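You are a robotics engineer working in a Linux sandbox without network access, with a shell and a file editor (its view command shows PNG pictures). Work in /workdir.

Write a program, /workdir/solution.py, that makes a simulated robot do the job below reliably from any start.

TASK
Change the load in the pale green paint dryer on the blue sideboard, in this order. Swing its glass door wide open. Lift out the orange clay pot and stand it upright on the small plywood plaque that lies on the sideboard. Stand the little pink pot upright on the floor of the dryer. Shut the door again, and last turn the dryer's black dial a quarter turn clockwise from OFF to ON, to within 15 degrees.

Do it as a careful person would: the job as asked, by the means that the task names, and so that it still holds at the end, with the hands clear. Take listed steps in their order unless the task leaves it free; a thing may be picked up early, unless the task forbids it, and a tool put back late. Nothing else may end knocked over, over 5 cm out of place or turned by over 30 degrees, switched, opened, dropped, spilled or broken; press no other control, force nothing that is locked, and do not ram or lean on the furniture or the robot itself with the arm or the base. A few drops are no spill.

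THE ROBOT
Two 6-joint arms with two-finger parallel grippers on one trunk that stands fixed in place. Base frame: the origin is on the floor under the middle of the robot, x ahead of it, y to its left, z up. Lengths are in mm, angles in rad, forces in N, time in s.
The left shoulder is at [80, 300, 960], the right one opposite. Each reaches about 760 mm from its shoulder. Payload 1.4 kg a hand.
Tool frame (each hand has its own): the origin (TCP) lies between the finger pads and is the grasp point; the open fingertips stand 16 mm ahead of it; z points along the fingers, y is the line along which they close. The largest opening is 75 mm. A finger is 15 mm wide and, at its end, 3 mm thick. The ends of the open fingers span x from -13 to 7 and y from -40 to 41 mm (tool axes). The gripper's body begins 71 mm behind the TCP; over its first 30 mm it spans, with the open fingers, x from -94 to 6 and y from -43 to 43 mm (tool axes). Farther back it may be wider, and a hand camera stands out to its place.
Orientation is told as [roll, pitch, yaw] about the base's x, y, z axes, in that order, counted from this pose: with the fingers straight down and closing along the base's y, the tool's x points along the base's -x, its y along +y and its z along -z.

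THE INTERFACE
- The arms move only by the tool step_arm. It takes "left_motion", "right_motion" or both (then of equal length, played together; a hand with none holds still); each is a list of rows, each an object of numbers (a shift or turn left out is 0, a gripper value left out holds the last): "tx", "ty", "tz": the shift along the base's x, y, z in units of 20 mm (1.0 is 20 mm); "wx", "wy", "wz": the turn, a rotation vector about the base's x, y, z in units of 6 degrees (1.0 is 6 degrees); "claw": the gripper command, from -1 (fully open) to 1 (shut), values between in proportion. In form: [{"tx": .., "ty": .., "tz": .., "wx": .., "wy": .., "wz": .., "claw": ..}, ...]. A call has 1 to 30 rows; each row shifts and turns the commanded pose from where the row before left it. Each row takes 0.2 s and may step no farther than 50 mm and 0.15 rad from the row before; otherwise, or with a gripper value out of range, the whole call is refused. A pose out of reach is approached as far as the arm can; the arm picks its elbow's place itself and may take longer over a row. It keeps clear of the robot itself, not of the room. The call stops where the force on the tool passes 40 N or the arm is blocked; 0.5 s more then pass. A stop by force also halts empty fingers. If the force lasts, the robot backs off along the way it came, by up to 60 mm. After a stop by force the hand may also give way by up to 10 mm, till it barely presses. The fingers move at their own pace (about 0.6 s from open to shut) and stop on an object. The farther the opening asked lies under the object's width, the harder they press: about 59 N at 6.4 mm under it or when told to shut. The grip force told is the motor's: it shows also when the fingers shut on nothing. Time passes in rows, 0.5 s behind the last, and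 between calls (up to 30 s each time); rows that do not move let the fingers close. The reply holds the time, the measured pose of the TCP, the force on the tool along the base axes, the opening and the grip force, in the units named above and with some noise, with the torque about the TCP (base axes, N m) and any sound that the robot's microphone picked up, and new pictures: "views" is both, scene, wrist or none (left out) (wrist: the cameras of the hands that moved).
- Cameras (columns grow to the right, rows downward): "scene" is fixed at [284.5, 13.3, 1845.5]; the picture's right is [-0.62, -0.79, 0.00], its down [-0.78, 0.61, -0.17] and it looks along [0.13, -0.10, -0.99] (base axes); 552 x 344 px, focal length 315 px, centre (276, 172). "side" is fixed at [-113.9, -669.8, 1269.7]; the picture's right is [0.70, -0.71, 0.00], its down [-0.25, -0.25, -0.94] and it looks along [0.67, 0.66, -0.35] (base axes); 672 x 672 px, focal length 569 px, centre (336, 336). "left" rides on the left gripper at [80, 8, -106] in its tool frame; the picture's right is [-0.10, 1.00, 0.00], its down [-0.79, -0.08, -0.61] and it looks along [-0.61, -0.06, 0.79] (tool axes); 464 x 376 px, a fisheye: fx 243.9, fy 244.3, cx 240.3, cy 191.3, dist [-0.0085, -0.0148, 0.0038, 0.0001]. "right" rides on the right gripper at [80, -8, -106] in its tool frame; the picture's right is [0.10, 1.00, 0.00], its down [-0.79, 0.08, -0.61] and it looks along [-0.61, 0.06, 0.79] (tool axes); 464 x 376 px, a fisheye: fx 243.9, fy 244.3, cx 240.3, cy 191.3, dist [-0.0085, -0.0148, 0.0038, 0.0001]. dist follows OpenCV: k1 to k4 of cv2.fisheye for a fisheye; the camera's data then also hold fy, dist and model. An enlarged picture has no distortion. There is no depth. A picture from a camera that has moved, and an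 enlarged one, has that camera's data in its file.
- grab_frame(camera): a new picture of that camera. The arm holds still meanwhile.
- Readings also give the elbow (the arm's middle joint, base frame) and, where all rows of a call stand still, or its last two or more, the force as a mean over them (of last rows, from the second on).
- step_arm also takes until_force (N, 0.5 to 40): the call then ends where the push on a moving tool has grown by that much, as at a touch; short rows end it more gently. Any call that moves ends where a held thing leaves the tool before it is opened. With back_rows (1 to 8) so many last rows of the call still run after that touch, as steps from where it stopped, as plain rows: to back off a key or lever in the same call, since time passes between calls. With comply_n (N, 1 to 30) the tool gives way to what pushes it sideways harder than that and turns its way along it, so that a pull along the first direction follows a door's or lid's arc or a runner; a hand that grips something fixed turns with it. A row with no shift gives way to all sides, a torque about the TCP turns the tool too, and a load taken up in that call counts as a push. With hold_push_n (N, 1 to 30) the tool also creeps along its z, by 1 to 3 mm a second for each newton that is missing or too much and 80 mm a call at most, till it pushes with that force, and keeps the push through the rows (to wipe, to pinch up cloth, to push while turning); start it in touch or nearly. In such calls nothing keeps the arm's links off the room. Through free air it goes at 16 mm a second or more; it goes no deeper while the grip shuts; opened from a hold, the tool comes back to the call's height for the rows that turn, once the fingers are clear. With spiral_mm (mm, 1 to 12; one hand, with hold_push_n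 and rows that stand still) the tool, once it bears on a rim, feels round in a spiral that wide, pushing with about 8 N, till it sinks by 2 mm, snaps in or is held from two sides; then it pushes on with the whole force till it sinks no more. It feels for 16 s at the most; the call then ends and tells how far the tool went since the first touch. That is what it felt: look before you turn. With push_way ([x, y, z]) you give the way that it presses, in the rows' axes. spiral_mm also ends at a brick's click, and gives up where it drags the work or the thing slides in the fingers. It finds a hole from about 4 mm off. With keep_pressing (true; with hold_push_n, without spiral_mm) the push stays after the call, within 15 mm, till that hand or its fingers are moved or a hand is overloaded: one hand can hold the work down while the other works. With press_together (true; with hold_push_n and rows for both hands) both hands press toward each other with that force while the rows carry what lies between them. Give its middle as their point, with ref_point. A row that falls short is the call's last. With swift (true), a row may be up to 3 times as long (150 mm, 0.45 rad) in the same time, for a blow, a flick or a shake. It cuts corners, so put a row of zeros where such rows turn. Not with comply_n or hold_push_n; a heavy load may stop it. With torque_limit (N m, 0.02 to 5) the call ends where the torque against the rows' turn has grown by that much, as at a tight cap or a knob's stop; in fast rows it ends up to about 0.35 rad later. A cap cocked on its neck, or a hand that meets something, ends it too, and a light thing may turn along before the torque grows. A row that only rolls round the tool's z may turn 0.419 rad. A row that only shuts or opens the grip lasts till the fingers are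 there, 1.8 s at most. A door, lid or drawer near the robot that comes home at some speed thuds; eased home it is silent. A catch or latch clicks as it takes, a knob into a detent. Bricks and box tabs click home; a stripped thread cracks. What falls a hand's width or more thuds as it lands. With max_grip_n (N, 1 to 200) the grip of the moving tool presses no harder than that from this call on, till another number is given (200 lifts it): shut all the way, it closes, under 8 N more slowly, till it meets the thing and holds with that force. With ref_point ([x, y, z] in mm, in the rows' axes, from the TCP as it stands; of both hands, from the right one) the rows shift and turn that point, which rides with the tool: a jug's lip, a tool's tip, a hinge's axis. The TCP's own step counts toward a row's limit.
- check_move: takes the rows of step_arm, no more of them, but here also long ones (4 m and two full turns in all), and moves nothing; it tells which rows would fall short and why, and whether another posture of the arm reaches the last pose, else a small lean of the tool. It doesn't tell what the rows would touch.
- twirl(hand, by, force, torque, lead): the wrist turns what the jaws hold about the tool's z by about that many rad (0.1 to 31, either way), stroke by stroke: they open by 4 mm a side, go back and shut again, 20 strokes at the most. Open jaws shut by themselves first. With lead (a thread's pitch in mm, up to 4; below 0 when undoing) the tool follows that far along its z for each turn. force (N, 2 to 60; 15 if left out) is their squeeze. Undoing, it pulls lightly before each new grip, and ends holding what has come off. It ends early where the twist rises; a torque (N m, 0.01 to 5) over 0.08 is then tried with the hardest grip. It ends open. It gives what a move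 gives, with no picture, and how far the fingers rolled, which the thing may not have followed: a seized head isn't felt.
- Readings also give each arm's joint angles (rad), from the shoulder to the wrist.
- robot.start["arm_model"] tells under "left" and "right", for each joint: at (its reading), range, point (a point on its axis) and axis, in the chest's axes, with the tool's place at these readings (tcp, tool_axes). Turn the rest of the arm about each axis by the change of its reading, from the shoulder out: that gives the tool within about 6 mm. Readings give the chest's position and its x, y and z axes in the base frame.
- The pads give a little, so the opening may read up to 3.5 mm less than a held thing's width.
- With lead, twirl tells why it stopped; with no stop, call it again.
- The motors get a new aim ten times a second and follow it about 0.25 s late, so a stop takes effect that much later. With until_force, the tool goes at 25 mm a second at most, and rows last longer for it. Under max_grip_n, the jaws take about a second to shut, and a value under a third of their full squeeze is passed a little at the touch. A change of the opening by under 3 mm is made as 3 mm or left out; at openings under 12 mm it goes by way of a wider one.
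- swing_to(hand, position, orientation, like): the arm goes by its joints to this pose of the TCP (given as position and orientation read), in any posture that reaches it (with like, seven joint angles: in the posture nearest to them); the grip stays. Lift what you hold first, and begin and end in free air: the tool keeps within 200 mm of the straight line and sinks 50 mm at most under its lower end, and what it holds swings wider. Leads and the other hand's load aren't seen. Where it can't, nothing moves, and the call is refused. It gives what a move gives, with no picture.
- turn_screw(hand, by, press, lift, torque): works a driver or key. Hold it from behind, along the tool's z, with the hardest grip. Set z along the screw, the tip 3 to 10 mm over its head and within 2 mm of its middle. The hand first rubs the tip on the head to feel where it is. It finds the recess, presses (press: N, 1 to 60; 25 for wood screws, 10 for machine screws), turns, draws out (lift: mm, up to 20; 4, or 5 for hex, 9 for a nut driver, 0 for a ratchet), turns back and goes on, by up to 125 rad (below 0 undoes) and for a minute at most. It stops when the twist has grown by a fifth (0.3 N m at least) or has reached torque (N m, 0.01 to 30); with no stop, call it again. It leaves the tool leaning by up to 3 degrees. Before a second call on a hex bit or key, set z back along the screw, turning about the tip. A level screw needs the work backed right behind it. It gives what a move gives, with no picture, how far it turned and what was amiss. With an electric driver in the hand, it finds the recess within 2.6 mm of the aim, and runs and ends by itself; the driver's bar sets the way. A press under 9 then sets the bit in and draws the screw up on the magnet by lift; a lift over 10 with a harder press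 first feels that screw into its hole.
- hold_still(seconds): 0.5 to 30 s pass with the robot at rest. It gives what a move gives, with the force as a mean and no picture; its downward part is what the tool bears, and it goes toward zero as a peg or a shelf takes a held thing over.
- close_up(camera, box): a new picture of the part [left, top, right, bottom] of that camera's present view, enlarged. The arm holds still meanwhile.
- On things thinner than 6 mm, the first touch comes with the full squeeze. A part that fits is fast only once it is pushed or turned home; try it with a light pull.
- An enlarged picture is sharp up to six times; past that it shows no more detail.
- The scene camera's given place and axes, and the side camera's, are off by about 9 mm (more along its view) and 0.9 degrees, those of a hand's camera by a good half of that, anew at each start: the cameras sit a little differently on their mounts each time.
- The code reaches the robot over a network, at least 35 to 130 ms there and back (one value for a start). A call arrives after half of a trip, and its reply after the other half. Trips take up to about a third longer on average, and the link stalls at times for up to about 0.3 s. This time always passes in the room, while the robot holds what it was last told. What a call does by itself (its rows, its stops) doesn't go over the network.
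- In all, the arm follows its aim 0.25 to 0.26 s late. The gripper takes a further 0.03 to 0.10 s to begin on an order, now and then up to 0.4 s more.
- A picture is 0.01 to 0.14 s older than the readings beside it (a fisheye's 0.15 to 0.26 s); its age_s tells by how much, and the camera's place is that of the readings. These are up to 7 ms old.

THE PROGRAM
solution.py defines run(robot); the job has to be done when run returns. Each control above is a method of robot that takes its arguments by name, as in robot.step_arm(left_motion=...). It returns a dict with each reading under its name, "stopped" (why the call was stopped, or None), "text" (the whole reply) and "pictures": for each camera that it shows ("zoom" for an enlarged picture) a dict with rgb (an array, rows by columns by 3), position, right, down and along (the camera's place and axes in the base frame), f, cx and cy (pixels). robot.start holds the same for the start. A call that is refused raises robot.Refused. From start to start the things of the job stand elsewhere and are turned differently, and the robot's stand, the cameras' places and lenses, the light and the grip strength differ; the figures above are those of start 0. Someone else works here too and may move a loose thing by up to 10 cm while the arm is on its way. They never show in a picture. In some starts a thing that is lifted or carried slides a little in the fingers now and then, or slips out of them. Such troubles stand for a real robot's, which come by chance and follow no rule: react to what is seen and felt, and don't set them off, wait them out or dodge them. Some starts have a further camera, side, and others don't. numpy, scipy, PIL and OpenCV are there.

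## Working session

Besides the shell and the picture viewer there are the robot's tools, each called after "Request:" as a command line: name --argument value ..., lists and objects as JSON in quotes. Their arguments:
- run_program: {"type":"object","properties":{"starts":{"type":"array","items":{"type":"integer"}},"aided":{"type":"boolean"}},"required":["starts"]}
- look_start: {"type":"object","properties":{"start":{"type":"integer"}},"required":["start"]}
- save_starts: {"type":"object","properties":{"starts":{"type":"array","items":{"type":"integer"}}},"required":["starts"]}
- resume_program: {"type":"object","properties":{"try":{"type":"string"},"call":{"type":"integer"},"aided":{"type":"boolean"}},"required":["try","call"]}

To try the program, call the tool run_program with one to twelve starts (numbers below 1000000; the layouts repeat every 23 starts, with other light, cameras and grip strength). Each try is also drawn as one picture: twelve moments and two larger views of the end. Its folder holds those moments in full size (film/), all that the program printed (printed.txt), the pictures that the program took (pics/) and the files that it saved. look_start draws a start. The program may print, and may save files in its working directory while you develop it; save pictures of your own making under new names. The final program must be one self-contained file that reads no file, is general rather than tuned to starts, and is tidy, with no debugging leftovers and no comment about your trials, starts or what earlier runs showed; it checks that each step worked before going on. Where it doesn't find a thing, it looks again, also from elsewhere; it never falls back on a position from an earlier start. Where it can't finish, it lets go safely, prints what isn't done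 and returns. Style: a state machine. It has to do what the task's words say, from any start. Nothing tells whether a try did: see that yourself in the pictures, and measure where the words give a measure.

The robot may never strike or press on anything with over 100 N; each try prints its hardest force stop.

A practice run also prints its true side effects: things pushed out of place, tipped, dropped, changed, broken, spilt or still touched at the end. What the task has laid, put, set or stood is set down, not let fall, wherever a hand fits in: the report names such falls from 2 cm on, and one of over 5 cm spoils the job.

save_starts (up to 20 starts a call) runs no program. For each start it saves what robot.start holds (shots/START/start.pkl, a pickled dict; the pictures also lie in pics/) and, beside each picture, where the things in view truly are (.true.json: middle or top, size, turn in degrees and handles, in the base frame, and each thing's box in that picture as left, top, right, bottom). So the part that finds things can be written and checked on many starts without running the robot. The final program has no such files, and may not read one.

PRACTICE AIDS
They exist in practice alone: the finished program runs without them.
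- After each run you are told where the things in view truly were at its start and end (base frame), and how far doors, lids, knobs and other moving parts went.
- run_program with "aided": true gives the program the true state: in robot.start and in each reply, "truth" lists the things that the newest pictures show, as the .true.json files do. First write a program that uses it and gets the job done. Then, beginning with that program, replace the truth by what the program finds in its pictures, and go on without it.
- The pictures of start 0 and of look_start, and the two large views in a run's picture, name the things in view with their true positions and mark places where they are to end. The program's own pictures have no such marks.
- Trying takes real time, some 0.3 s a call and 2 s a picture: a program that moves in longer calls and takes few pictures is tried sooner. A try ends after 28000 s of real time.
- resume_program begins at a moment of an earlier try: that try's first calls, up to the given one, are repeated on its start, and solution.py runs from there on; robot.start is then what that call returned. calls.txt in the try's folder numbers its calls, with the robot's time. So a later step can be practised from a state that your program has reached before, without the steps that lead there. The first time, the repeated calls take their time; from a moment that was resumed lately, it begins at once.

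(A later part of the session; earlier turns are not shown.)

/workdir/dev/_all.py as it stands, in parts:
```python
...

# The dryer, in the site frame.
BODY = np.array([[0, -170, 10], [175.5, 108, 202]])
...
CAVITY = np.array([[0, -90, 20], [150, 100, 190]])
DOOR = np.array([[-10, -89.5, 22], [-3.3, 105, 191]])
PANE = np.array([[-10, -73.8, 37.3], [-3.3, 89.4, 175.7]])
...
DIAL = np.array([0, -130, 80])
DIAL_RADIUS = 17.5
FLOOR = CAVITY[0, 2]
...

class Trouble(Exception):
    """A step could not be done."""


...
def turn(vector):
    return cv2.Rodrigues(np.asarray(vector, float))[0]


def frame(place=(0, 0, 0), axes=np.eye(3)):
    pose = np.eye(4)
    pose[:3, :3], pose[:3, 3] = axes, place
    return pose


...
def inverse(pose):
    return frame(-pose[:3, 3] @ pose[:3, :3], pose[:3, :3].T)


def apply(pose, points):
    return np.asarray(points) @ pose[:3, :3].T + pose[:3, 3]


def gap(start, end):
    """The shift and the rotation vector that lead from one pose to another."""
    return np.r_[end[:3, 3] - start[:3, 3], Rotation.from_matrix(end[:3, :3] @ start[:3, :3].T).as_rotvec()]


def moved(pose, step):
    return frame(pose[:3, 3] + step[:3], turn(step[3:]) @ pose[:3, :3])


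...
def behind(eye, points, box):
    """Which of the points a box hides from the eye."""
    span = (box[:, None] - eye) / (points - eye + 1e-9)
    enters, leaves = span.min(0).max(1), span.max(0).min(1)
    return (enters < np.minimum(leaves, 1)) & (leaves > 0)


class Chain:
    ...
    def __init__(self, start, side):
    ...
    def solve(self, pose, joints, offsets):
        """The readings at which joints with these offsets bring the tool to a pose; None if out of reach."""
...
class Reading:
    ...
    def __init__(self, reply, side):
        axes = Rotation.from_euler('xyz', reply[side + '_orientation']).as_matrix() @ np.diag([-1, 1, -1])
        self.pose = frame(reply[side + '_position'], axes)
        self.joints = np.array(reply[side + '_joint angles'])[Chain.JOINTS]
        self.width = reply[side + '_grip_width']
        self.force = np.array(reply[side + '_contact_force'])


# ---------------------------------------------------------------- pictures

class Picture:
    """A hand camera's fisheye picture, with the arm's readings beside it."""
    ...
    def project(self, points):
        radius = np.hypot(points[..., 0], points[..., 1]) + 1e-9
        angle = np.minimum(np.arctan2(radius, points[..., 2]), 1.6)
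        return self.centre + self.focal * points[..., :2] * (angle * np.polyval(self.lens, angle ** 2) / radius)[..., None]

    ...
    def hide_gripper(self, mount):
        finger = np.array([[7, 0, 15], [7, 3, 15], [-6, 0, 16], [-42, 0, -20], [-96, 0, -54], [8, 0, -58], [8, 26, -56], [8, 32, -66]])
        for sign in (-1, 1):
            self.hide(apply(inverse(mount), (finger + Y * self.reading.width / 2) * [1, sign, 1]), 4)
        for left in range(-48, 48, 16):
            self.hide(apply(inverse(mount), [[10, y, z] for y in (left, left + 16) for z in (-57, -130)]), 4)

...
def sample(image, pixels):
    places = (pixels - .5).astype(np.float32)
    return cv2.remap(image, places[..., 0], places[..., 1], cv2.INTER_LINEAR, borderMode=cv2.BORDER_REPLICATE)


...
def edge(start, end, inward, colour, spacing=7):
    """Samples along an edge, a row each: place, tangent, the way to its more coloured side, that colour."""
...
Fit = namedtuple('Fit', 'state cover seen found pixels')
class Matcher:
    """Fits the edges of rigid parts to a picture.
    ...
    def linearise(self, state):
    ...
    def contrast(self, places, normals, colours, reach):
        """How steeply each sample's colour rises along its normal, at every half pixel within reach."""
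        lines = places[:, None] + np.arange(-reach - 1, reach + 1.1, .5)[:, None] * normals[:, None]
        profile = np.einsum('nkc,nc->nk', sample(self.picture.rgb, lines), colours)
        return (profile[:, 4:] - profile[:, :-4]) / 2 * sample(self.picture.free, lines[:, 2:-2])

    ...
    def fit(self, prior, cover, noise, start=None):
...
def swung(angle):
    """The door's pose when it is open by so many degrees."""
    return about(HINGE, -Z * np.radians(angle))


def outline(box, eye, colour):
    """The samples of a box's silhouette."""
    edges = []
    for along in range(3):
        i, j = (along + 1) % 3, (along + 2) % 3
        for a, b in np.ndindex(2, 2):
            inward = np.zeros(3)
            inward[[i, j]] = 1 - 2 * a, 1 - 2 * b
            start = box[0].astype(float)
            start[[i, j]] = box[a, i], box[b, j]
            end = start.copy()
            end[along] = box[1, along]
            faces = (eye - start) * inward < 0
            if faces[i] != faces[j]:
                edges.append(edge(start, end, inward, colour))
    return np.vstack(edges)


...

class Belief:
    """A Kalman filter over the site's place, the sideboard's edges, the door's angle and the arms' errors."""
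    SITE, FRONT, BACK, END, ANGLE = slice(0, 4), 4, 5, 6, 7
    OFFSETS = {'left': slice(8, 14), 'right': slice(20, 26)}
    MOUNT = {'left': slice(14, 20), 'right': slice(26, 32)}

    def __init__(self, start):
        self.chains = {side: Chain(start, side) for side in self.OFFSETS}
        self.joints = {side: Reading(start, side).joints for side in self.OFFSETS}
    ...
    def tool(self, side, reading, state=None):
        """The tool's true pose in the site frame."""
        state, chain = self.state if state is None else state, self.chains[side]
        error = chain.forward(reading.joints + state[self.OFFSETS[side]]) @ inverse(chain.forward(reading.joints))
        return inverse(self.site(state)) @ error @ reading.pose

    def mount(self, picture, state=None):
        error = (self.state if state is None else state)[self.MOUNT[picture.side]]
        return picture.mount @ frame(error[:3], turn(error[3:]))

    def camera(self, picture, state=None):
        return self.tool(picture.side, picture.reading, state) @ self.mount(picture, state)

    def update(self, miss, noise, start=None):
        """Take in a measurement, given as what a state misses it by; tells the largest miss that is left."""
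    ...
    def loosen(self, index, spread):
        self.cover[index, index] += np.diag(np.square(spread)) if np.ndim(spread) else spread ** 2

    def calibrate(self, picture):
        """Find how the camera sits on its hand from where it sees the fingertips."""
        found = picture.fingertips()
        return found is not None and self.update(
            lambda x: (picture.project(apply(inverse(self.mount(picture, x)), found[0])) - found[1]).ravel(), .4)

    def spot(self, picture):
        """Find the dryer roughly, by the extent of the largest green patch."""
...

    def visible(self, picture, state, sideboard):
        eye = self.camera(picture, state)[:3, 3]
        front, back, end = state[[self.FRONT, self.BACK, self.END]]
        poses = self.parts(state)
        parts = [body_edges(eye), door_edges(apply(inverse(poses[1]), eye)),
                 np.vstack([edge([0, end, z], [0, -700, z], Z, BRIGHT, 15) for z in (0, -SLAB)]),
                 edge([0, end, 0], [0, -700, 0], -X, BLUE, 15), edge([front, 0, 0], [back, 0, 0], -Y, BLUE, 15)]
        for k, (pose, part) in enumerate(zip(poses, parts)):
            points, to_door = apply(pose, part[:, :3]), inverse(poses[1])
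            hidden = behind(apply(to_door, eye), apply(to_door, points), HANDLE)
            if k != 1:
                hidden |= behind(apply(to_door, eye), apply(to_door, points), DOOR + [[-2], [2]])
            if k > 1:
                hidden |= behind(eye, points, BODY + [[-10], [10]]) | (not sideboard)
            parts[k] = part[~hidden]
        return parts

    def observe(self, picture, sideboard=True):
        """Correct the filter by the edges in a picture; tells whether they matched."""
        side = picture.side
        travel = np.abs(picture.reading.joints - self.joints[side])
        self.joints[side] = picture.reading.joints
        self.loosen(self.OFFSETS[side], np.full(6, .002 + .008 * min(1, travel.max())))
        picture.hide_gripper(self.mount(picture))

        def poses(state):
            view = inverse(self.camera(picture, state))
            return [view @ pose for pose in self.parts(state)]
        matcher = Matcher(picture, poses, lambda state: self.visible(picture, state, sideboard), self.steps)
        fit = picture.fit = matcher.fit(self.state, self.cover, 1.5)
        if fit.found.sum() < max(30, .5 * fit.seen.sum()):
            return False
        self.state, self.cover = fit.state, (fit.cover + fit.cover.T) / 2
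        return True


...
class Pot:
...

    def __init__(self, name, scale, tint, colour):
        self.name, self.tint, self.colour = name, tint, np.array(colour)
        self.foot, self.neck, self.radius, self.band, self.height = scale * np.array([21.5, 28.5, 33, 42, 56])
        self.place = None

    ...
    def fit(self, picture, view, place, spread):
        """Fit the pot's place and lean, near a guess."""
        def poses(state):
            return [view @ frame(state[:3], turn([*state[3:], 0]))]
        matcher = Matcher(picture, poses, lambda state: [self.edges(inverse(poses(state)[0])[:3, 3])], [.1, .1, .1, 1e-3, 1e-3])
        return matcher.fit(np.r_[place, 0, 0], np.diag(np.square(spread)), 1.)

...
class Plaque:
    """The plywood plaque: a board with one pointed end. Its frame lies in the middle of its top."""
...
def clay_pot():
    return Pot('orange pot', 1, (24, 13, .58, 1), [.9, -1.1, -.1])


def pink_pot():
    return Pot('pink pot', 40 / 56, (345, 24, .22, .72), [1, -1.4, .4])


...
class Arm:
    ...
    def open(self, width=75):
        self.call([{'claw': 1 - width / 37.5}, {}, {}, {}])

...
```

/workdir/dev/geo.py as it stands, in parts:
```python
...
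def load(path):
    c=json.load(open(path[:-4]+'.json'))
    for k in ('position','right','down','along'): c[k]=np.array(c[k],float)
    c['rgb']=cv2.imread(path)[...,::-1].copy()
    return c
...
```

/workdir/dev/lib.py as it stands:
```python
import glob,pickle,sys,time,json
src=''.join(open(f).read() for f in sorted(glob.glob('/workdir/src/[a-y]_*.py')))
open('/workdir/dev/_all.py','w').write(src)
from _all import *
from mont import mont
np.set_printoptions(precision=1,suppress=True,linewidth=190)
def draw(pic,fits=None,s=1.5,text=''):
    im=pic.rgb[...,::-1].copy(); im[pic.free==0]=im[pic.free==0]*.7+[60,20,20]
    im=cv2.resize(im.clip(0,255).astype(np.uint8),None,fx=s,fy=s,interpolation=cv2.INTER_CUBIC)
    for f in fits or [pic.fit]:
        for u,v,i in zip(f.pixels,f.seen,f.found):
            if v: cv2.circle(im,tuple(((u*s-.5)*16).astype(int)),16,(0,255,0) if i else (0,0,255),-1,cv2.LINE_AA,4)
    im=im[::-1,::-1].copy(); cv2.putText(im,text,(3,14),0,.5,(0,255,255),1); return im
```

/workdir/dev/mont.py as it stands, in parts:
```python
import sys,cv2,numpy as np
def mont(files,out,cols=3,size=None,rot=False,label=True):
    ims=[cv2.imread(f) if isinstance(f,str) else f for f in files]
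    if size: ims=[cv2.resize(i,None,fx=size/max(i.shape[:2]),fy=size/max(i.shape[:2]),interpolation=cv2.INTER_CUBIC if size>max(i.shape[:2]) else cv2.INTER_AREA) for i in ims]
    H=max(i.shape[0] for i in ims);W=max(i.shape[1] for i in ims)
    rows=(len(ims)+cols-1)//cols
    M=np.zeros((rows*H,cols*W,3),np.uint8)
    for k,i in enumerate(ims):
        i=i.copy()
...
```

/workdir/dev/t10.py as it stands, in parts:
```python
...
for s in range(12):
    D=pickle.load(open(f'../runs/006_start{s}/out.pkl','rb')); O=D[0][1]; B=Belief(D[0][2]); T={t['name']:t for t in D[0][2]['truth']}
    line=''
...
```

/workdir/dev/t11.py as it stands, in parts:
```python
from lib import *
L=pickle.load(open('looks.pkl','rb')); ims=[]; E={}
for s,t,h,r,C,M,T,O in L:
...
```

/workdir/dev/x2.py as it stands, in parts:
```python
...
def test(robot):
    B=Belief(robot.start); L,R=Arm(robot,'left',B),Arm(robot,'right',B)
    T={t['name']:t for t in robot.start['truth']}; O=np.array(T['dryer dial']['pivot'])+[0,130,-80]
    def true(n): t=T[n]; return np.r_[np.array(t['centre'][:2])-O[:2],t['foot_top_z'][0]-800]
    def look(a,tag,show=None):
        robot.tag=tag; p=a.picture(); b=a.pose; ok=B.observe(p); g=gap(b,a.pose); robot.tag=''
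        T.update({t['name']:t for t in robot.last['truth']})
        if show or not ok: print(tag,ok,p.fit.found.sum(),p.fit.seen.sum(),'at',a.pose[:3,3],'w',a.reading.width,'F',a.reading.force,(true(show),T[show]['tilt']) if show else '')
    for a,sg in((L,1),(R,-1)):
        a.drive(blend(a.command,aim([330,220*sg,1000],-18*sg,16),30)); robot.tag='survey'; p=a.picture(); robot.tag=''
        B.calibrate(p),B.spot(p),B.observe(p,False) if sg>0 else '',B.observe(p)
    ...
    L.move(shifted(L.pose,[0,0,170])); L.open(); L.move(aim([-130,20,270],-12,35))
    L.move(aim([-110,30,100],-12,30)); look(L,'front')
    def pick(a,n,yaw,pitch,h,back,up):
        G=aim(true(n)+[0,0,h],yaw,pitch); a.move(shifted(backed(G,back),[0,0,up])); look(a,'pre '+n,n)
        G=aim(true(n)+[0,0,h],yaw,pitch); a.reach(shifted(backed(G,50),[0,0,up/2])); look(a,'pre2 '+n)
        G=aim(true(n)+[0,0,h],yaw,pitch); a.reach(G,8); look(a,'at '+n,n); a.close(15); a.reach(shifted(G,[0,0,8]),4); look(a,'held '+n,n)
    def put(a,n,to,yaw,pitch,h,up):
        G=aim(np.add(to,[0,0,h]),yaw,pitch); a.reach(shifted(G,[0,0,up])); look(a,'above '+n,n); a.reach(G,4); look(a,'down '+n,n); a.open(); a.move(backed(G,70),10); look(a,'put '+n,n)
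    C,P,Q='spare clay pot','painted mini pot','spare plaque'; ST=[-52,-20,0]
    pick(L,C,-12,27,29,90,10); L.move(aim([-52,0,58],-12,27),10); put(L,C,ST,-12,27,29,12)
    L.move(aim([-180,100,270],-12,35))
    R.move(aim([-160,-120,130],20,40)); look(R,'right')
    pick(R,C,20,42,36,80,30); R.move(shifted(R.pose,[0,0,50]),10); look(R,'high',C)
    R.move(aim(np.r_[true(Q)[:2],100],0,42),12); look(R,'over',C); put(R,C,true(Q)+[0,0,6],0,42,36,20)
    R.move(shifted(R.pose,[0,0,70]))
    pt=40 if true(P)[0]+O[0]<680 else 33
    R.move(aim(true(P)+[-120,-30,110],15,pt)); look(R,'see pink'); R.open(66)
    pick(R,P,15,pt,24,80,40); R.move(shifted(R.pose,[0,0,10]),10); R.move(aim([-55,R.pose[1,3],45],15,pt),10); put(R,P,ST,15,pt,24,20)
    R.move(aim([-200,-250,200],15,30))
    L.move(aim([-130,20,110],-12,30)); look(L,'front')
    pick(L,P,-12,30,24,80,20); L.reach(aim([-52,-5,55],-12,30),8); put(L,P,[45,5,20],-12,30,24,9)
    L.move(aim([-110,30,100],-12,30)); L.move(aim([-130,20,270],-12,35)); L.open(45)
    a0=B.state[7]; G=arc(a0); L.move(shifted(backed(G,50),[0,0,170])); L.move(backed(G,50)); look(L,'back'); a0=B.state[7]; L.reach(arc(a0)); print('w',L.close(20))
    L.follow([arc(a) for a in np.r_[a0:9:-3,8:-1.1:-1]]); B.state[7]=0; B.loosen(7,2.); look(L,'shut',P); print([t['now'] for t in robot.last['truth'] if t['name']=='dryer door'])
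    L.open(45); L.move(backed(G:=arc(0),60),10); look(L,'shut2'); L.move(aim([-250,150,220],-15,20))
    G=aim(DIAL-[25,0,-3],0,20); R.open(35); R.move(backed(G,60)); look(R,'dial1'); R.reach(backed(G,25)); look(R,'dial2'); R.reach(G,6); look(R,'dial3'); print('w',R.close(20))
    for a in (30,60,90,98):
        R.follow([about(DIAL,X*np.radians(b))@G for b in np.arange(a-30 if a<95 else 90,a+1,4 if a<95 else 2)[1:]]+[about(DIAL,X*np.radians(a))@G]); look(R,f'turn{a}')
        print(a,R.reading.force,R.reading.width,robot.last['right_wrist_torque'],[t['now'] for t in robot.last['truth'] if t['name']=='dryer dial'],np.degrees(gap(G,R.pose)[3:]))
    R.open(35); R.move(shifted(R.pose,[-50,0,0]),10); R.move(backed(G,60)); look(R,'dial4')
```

View /workdir/dev/a.png

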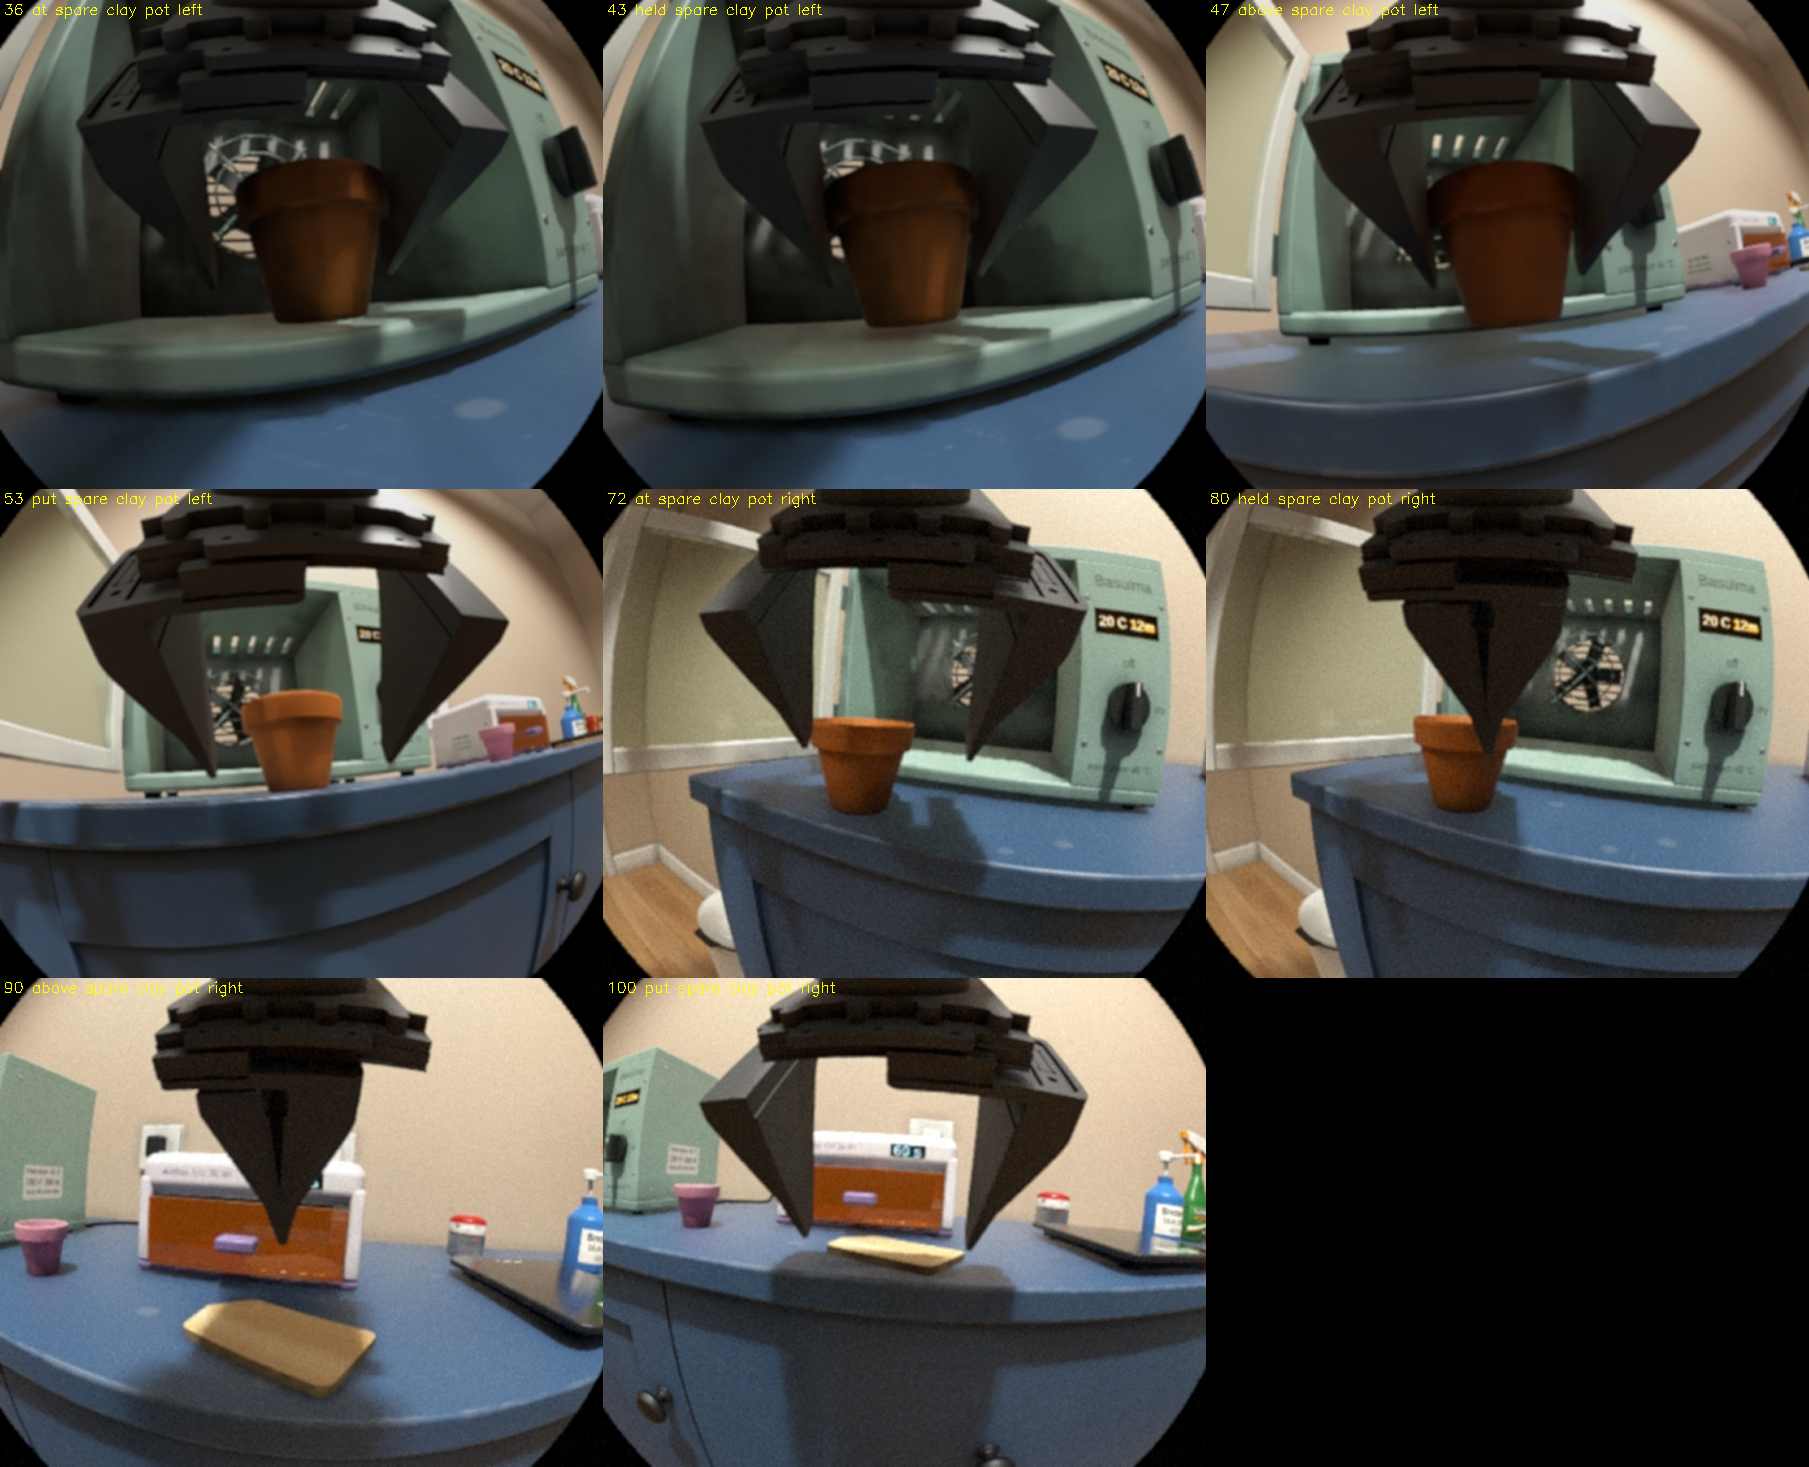

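```bash
cd /workdir/dev && cat > rep.py <<'E'
from lib import *
def replay(run,upto=1e9):
    log=pickle.load(open(f'../runs/{run}/log.pkl','rb')); B=Belief(log[0][2]); T={t['name']:t for t in log[0][2]['truth']}; O=np.array(T['dryer dial']['pivot'])+[0,130,-80]; first=True
    for k,(n,a,r,tag) in enumerate(log[1:],1):
        if k>upto: break
        for h in r['pictures']:
            if h not in('left','right'): continue
            p=Picture(r,h); now={t['name']:t for t in r['truth']}; T.update(now)
            if abs(T['dryer door']['now']-B.state[7])>3: B.state[7]=T['dryer door']['now']; B.loosen(7,1.)
            if tag=='survey':
                B.calibrate(p); B.spot(p)
                if first: B.observe(p,False)
                first=False
            ok=B.observe(p)
            yield k,tag,p,B,ok,now,O,r
E
cat > v5.py <<'E'
from rep import *
ims=[]
for k,tag,p,B,ok,T,O,r in replay('009_start0',75):
    if tag in('front','right','pre spare clay pot','pre2 spare clay pot'):
        V=inverse(B.camera(p)); s=3.; im=(255*(p.rgb[...,::-1]/255)**.7).astype(np.uint8); im=cv2.resize(im,None,fx=s,fy=s,interpolation=cv2.INTER_CUBIC)
        for box,pose,c in((CAVITY,np.eye(4),(0,0,255)),(BODY,np.eye(4),(0,255,255)),(DOOR,swung(B.state[7]),(255,0,0)),(PANE,swung(B.state[7]),(255,0,0))):
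            for al in range(3):
                for a,b in np.ndindex(2,2):
                    st=box[0].astype(float); st[[(al+1)%3,(al+2)%3]]=box[a,(al+1)%3],box[b,(al+2)%3]; en=st.copy(); en[al]=box[1,al]
                    if box is BODY and st[0]+en[0]>0: continue
                    for u in p.project(apply(V@pose,np.linspace(st,en,25))): cv2.circle(im,tuple(((u*s-.5)*16).astype(int)),16,c,-1,cv2.LINE_AA,4)
        ims.append(im[::-1,::-1][280:1000,:1000].copy())
mont([ims[i] for i in(0,1,3,4)],'a.png',2)
E
python v5.py
```

```text
(no output)
```

View /workdir/dev/a.png

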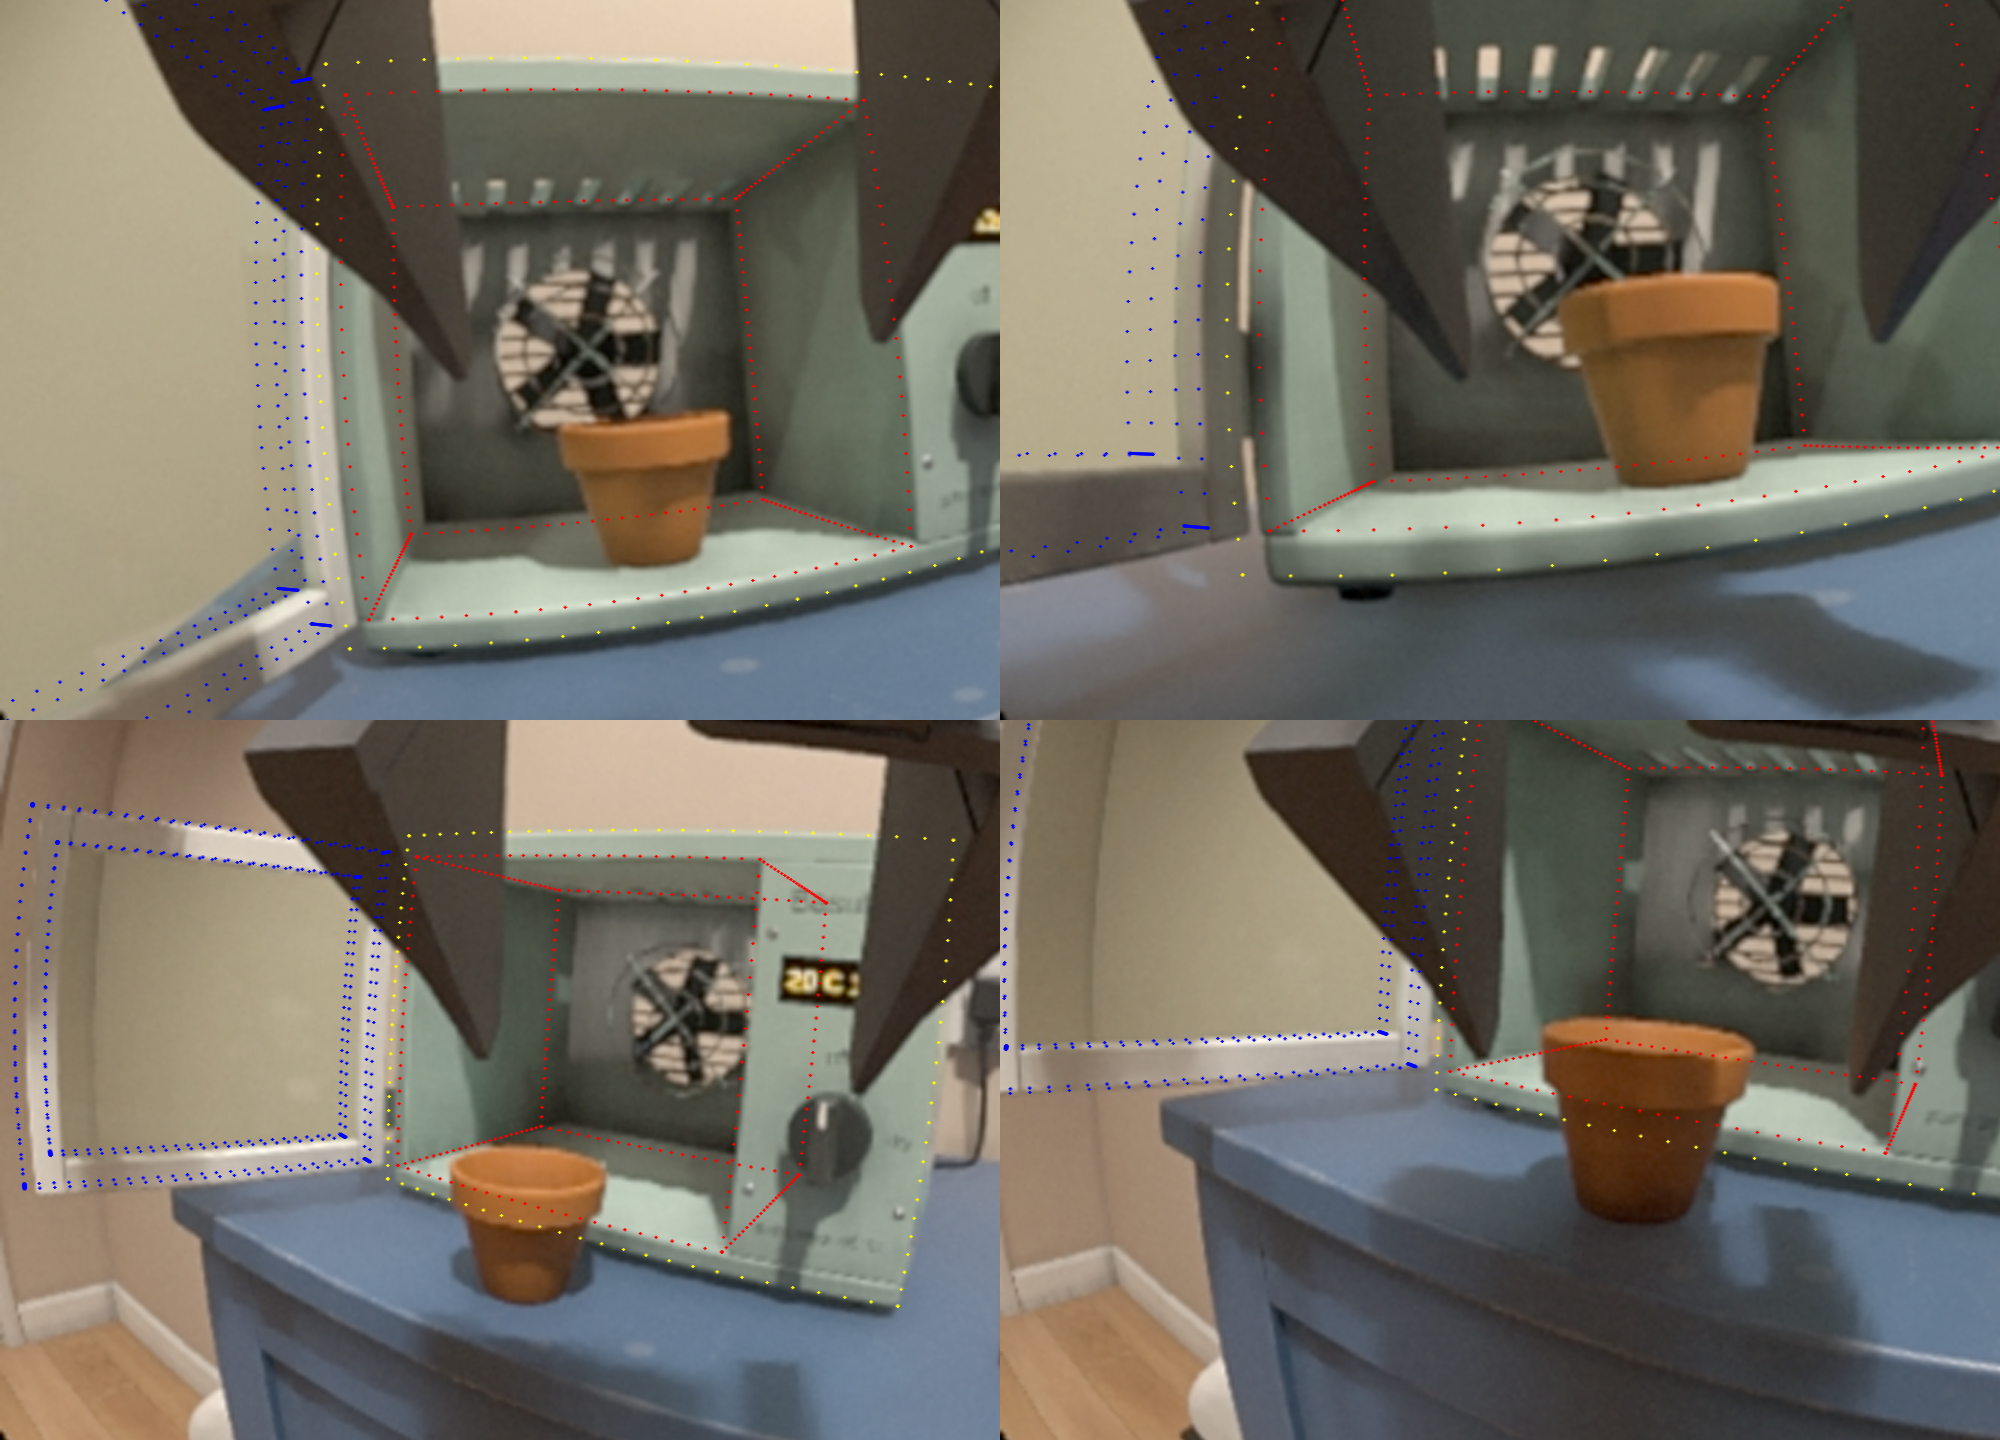

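```bash
cd /workdir/src && python - <<'E'
s=open('a_base.py').read()
i=s.index('# The dryer, in the site frame.'); j=s.index('class Trouble')
s=s[:i]+'''# The dryer, in the site frame; a box is its lowest and its highest corner.
BODY = np.array([[0, -170, 9], [175.5, 108, 202]])
DISPLAY = np.array([[0, -158.3, 131.9], [0, -102.9, 150.7]])
CAVITY = np.array([[0, -90, 20], [168., 100, 190]])
DOOR = np.array([[-10, -89.5, 22], [-2., 107, 191]])
PANE = np.array([[-10, -73.8, 37.3], [-2., 89.4, 175.7]])
BAR = np.array([[-45.5, -85.5, 72], [-34.5, -74.5, 138]])
HANDLE = np.array([[-46, -86, 58], [-10, -74, 152]])
HINGE = np.array([-6, 111, 0])
GRIP = np.array([-40, -80, 98])
DIAL = np.array([0, -130, 80])
DIAL_RADIUS = 17.5
ROUNDING = 2.5
FLOOR = 20
SLAB = 18.2

# Weights on red, green and blue that bring out one side of an edge.
BRIGHT = np.array([.33, .34, .33])
GREEN = np.array([-.7, 1.4, -.7])
BLUE = np.array([-.7, 0, .7])
CREAM = np.array([1, -.3, 0])
UNTINTED = np.array([.1, -1.1, 1])


'''+s[j:]
open('a_base.py','w').write(s)
s=open('c_site.py').read()
i=s.index('def outline('); j=s.index('class Belief')
s=s[:i]+'''def outline(box, eye, colour, rounding):
    """The samples of the silhouette of a box with rounded edges."""
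    edges = []
    for along in range(3):
        i, j = (along + 1) % 3, (along + 2) % 3
        for a, b in np.ndindex(2, 2):
            inward, start, span = np.zeros(3), box[0].copy(), np.eye(3)[along] * np.ptp(box[:, along])
            inward[[i, j]] = 1 - 2 * a, 1 - 2 * b
            start[[i, j]] = box[a, i], box[b, j]
            faces = (eye - start) * inward < 0
            if faces[i] != faces[j]:
                across = np.cross(span, eye - start)
                start += rounding * (inward - across * np.sign(across @ inward) / np.linalg.norm(across))
                edges.append(edge(start, start + span, inward, colour))
    return np.vstack(edges)


def rectangle(box, x, colours, inward):
    """The samples of a box's right, left, lower and upper edge in a plane across x."""
    (_, right, low), (_, left, high) = box
    ends = [((right, low), (right, high), Y), ((left, low), (left, high), -Y),
            ((right, low), (left, low), Z), ((right, high), (left, high), -Z)]
    return [edge([x, *start], [x, *end], inward * way, colour) for (start, end, way), colour in zip(ends, colours)]


def body_edges(eye, shut):
    box = outline(BODY, eye, GREEN, ROUNDING)
    edges = rectangle(DISPLAY, 0, [GREEN, GREEN, BRIGHT, BRIGHT], -1)
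    if shut:
        edges.append(box[(box[:, 0] > 5) | (box[:, 2] > DOOR[1, 2] + 5) | (box[:, 1] < DOOR[0, 1] - 5)])
    else:
        back = np.vstack(rectangle(CAVITY, CAVITY[1, 0], [GREEN + .4 * BRIGHT] * 4, -1))
        mouth = eye + (back[:, :3] - eye) * eye[0] / (eye[0] - CAVITY[1, 0])
        through = ((mouth > CAVITY[0] + 2) & (mouth < CAVITY[1] - 2))[:, 1:].all(1)
        edges += [box, back[through], *rectangle(CAVITY, 0, [BRIGHT] * 4, -1)[::3]]
    for angle in np.arange(0, 2 * np.pi, np.pi / 8):
        out = np.array([0, np.cos(angle), np.sin(angle)])
        place = DIAL + DIAL_RADIUS * out
        if (eye - place) @ out > 0 and out[2] > -.3:
            edges.append(np.r_[place, np.cross(X, out), out, BRIGHT])
    return np.vstack(edges)


def door_edges(eye, shut):
    """The samples of the door's frame and of its handle, for an eye in the door's frame."""
    near, far = DOOR[:, 0] if eye[0] < DOOR[0, 0] else DOOR[::-1, 0]
    colours = [CREAM if shut else UNTINTED] * 4
    edges = []
    for front, back in zip(rectangle(PANE, near, colours, -1), rectangle(PANE, far, colours, -1)):
        edges.append(front if (front[0, :3] - eye) @ front[0, 6:9] < 0 else back)
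    if shut:
        edges += [front for front in rectangle(DOOR, near, colours, 1) if (front[0, :3] - eye) @ front[0, 6:9] < 0]
    frame_edges = np.vstack(edges)
    edges = [frame_edges[~behind(eye, frame_edges[:, :3], HANDLE)]]
    if eye[0] < DOOR[0, 0]:
        middle, radius = BAR.mean(0) * [1, 1, 0], np.ptp(BAR[:, 0]) / 2
        out = np.cross(Z, eye - middle) / np.linalg.norm((eye - middle)[:2])
        edges += [edge(*(middle + way * radius + np.outer(BAR[:, 2], Z)), way, BRIGHT, 5) for way in (out, -out)]
    return np.vstack(edges)


'''+s[j:]
i=s.index('    def visible('); j=s.index('    def observe(')
s=s[:i]+'''    def visible(self, eye, state, sideboard):
        front, back, end, angle = state[[self.FRONT, self.BACK, self.END, self.ANGLE]]
        poses = self.parts(state)
        to_door = inverse(poses[1])
        parts = [body_edges(eye, angle < 25), door_edges(apply(to_door, eye), angle < 25),
                 np.vstack([edge([0, end, z], [0, -700, z], Z, BRIGHT, 15) for z in (0, -SLAB)]),
                 edge([0, end, 0], [0, -700, 0], -X, BLUE, 15), edge([front, 0, 0], [back, 0, 0], -Y, BLUE, 15)]
        for k in (0, 2, 3, 4):
            points = apply(poses[k], parts[k][:, :3])
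            hidden = np.any([behind(apply(to_door, eye), apply(to_door, points), box) for box in (HANDLE, DOOR + [[-2], [2]])], 0)
            if k:
                hidden |= behind(eye, points, BODY + [[-10], [10]]) | (not sideboard)
            parts[k] = parts[k][~hidden]
        return parts

'''+s[j:]
s=s.replace("lambda state: self.visible(picture, state, sideboard)","lambda state: self.visible(self.camera(picture, state)[:3, 3], state, sideboard)")
open('c_site.py','w').write(s)
s=open('d_things.py').read()
s=s.replace("def __init__(self, name, scale, tint, colour):","def __init__(self, name, sizes, tint, colour):").replace("scale * np.array([21.5, 28.5, 33, 42, 56])","sizes")
s=s.replace("'orange pot', 1,","'orange pot', (21.5, 28.5, 33, 42, 56),").replace("'pink pot', 40 / 56,","'pink pot', (15.3, 20.3, 23.5, 30, 40),")
open('d_things.py','w').write(s)
E
cd ../dev && cat > gather.py <<'E'
from rep import *
L=[]
def add(src,tag,p,B,T,O,r):
    c=r['pictures'][p.side]; keep={k:v for k,v in r.items() if k.startswith(p.side)}; keep['pictures']={p.side:c}
    L.append(dict(src=src,tag=tag,side=p.side,r=keep,C=B.camera(p),M=B.mount(p),T=dict(T),O=O,angle=B.state[7],tool=B.tool(p.side,p.reading)))
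for s in range(12):
    D=pickle.load(open(f'../runs/006_start{s}/out.pkl','rb')); O=D[0][1]; B=Belief(D[0][2]); T={t['name']:t for t in D[0][2]['truth']}
    for t,h,r in D[1:]:
        p=Picture(r,h)
        if t=='half': continue
        if t=='survey':
            B.calibrate(p); B.spot(p)
            if h=='left': B.observe(p,False)
        if B.observe(p): add(f'006_{s}',t,p,B,T,O,r)
for run in sys.argv[1:]:
    run,_,upto=run.partition(':')
    for k,tag,p,B,ok,T,O,r in replay(run,int(upto or 1e9)):
        if not ok: print(run,k,tag,p.fit.found.sum(),p.fit.seen.sum())
        add(run,tag,p,B,T,O,r)
pickle.dump(L,open('looks.pkl','wb')); print(len(L))
E
python gather.py 008_start0 009_start0 009_start1:160
cat > ba2.py <<'E'
from lib import *
import _all as M
L=pickle.load(open('looks.pkl','rb'))
clay,pink,plq=clay_pot(),pink_pot(),Plaque(); ST=np.zeros(32); ST[4:7]=-101,346,196; BIAS=np.zeros(3)
def arr(a,*i): return (lambda:a[i],lambda v:a.__setitem__(i,v))
def att(o,n): return (lambda:getattr(o,n),lambda v:setattr(o,n,v))
PAR={}
for n in('BODY','DISPLAY','CAVITY','DOOR','PANE'):
    for i in(0,1):
        for j in range(3):
            if (n,i,j) in[('BODY',0,0),('CAVITY',0,0)] or j==0 and n in('DISPLAY','PANE'): continue
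            PAR[f'{n}{i}{"xyz"[j]}']=arr(getattr(M,n),i,j)
for i in(0,1): PAR[f'BAR{i}x']=arr(M.BAR,i,0)
PAR['BAR0y']=arr(M.BAR,0,1)
for n in('DIAL_RADIUS','SLAB','ROUNDING'): PAR[n]=att(M,n)
for k,n in((4,'front'),(5,'back'),(6,'end')): PAR[n]=arr(ST,k)
for o,m in((clay,'c'),(pink,'p')):
    for n in('foot','neck','radius','height'): PAR[m+n]=att(o,n)
for k,n in enumerate(('cbias','pbias','qbias')): PAR[n]=arr(BIAS,k)
P0={n:float(g()) for n,(g,s) in PAR.items()}; B=Belief.__new__(Belief)
def model(a,eye):
    ST[7]=a['ang']; parts=B.visible(eye,ST,True); poses=B.parts(ST); bias=[0]*5
    for k,(th,n) in enumerate(((clay,'spare clay pot'),(pink,'painted mini pot'),(plq,'spare plaque'))):
        t=a['T'].get(n)
        if not t or t['tilt']>1 or th is clay and a['ang']<60: continue
        pl=np.r_[np.array(t['centre'][:2])-a['O'][:2],t['foot_top_z'][k==2]-800]
        pose=frame(pl,turn(Z*np.radians(t['yaw'])))@frame([-3*(k==2),0,0])
        if np.linalg.norm(pl-eye)>400 or k==2 and eye[2]<45 or a['ang']<60 and k==1 and pl[2]>10: continue
        parts.append(th.edges(apply(inverse(pose),eye))); poses.append(pose); bias.append(BIAS[k])
    E=np.vstack([np.hstack([apply(q,e[:,:3]),e[:,3:6]@q[:3,:3].T,e[:,6:9]@q[:3,:3].T,e[:,9:]]) for q,e in zip(poses,parts)])
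    return E,np.concatenate([np.full(len(e),b) for e,b in zip(parts,bias)]),np.concatenate([np.full(len(e),i) for i,e in enumerate(parts)])
for a in L:
    a['p']=p=Picture(a['r'],a['side']); p.hide_gripper(a['M']); a['ang']=a['T'].get('dryer door',{'now':round(a['angle'])})['now']; a['C0']=a['C'].copy()
W6=np.diag(1/np.array([6,6,6,.02,.02,.02])**2)
for rnd in range(int(sys.argv[1])):
    names=list(PAR); H=np.zeros((len(names),)*2); g=np.zeros(len(names)); tot=np.zeros(2)
    for a in L:
        p=a['p']; eye=a['C'][:3,3].copy(); E,b,I=model(a,eye)
        m=Matcher(p,lambda x:[inverse(moved(a['C'],x))],lambda x:[E],[.1]*3+[1e-4]*3)
        pl,n,col,J=m.linearise(np.zeros(6)); reach=6 if rnd<2 else 3
        rise=m.contrast(pl,n,col,reach); off=np.arange(-reach,reach+.1,.5)
        tops=(rise[:,1:-1]>=rise[:,:-2])&(rise[:,1:-1]>rise[:,2:])&(rise[:,1:-1]>2)
        ix=(tops*np.sqrt(rise[:,1:-1].clip(0))*np.exp(-(off[1:-1]/reach)**2)).argmax(1)+1
        u,t,v=(rise[np.arange(len(rise)),ix+k] for k in(-1,0,1)); e=off[ix]+.25*(u-v)/np.minimum(u-2*t+v,-1e-6)-b
        seen=sample(p.free,pl[:,None])[:,0]>0; ok=tops.any(1)&seen; x=np.zeros(6); x0=gap(a['C'],a['C0']); sc=(4,3,2,1.5,1.2)[min(rnd,4)]
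        for it in range(4):
            w=ok/(1+((e-J@x)/sc)**2)**2; A=np.linalg.inv(J.T*w@J+W6); x=A@(J.T@(w*e)+W6@x0)
        K=np.zeros((len(E),len(names))); V=inverse(a['C'])
        for k,nm in enumerate(names):
            get,put=PAR[nm]; v0=get(); put(v0+.01); E2,b2,_=model(a,eye); put(v0)
            if len(E2)==len(E): K[:,k]=(((p.project(apply(V,E2[:,:3]))-pl)*n).sum(1)+b2-b)/.01
        KJ=K.T*w@J; H+=K.T*w@K-KJ@A@KJ.T; g+=K.T@(w*(e-J@x))
        a['C']=moved(a['C'],x); a['dx']=(A@KJ.T); found=ok&(abs(e-J@x)<1.2); tot+=found.sum(),seen.sum(); a['fit']=Fit(None,None,seen,found,pl)
    pw=np.array([30 if n in('cheight','pheight','cradius','pradius') else .3 for n in names])
    d=np.linalg.solve(H+np.diag(pw),g+pw*np.array([P0[n]-PAR[n][0]() for n in names]))
    for n,dd in zip(names,d): PAR[n][1](PAR[n][0]()+dd)
    for a in L: a['C']=moved(a['C'],-a['dx']@d)
    if rnd>=2:
        for a in L: a['C0']=moved(a['C0'],.5*gap(a['C0'],a['C']))
    print(tot,np.abs(d).max())
sd=np.sqrt(np.diag(np.linalg.inv(H+np.diag(pw))))
print(' '.join(f'{n}={PAR[n][0]():.1f}({s:.1f})' for n,s in zip(names,sd)))
sel=[a for a in L if a['src']=='009_start0']
mont([draw(a['p'],[a['fit']],1.4,a['tag'])[100:] for a in sel[2:26:2]],'a.png',3)
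E
time python ba2.py 8
```

```text
008_start0 43 mouth2 78 177
009_start0 29 pre2 spare clay pot 75 158
009_start0 45 above spare clay pot 102 207
009_start0 52 down spare clay pot 67 161
009_start0 142 at painted mini pot 64 142
009_start1 32 pre2 spare clay pot 78 162
009_start1 155 at painted mini pot 65 147
191
[45425. 62356.] 3.8144704952765935
[52047. 62745.] 1.5790371102418956
[53426. 62699.] 0.9160280476150355
[53633. 62829.] 0.523338236542495
[53477. 62792.] 0.35513785154047933
[53408. 62734.] 0.3044005251998163
[53361. 62717.] 0.37418681641057305
[53363. 62714.] 0.20301468199674108
BODY0y=-169.8(0.1) BODY0z=8.5(0.0) BODY1x=179.8(0.2) BODY1y=109.4(0.1) BODY1z=204.3(0.1) DISPLAY0y=-158.1(0.1) DISPLAY0z=132.7(0.1) DISPLAY1y=-102.2(0.2) DISPLAY1z=151.8(0.1) CAVITY0y=-90.4(0.1) CAVITY0z=20.1(0.1) CAVITY1x=172.0(0.3) CAVITY1y=100.2(0.2) CAVITY1z=191.4(0.1) DOOR0x=-9.6(0.1) DOOR0y=-87.6(0.1) DOOR0z=21.2(0.0) DOOR1x=-3.0(0.1) DOOR1y=108.5(0.1) DOOR1z=192.6(0.1) PANE0y=-72.5(0.1) PANE0z=36.5(0.0) PANE1y=94.9(0.1) PANE1z=176.8(0.1) BAR0x=-44.7(0.1) BAR1x=-35.5(0.1) BAR0y=-85.6(0.1) DIAL_RADIUS=17.3(0.1) SLAB=18.3(0.0) ROUNDING=1.4(0.2) front=-104.3(0.1) back=351.4(0.7) end=199.9(0.1) cfoot=18.6(0.1) cneck=29.0(0.1) cradius=33.0(0.1) cheight=56.4(0.1) pfoot=13.6(0.1) pneck=21.2(0.1) pradius=23.9(0.1) pheight=40.4(0.1) cbias=0.6(0.1) pbias=0.7(0.0) qbias=0.3(0.0)
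real	2m59.714s
user	4m31.435s
sys	0m0.808s
```

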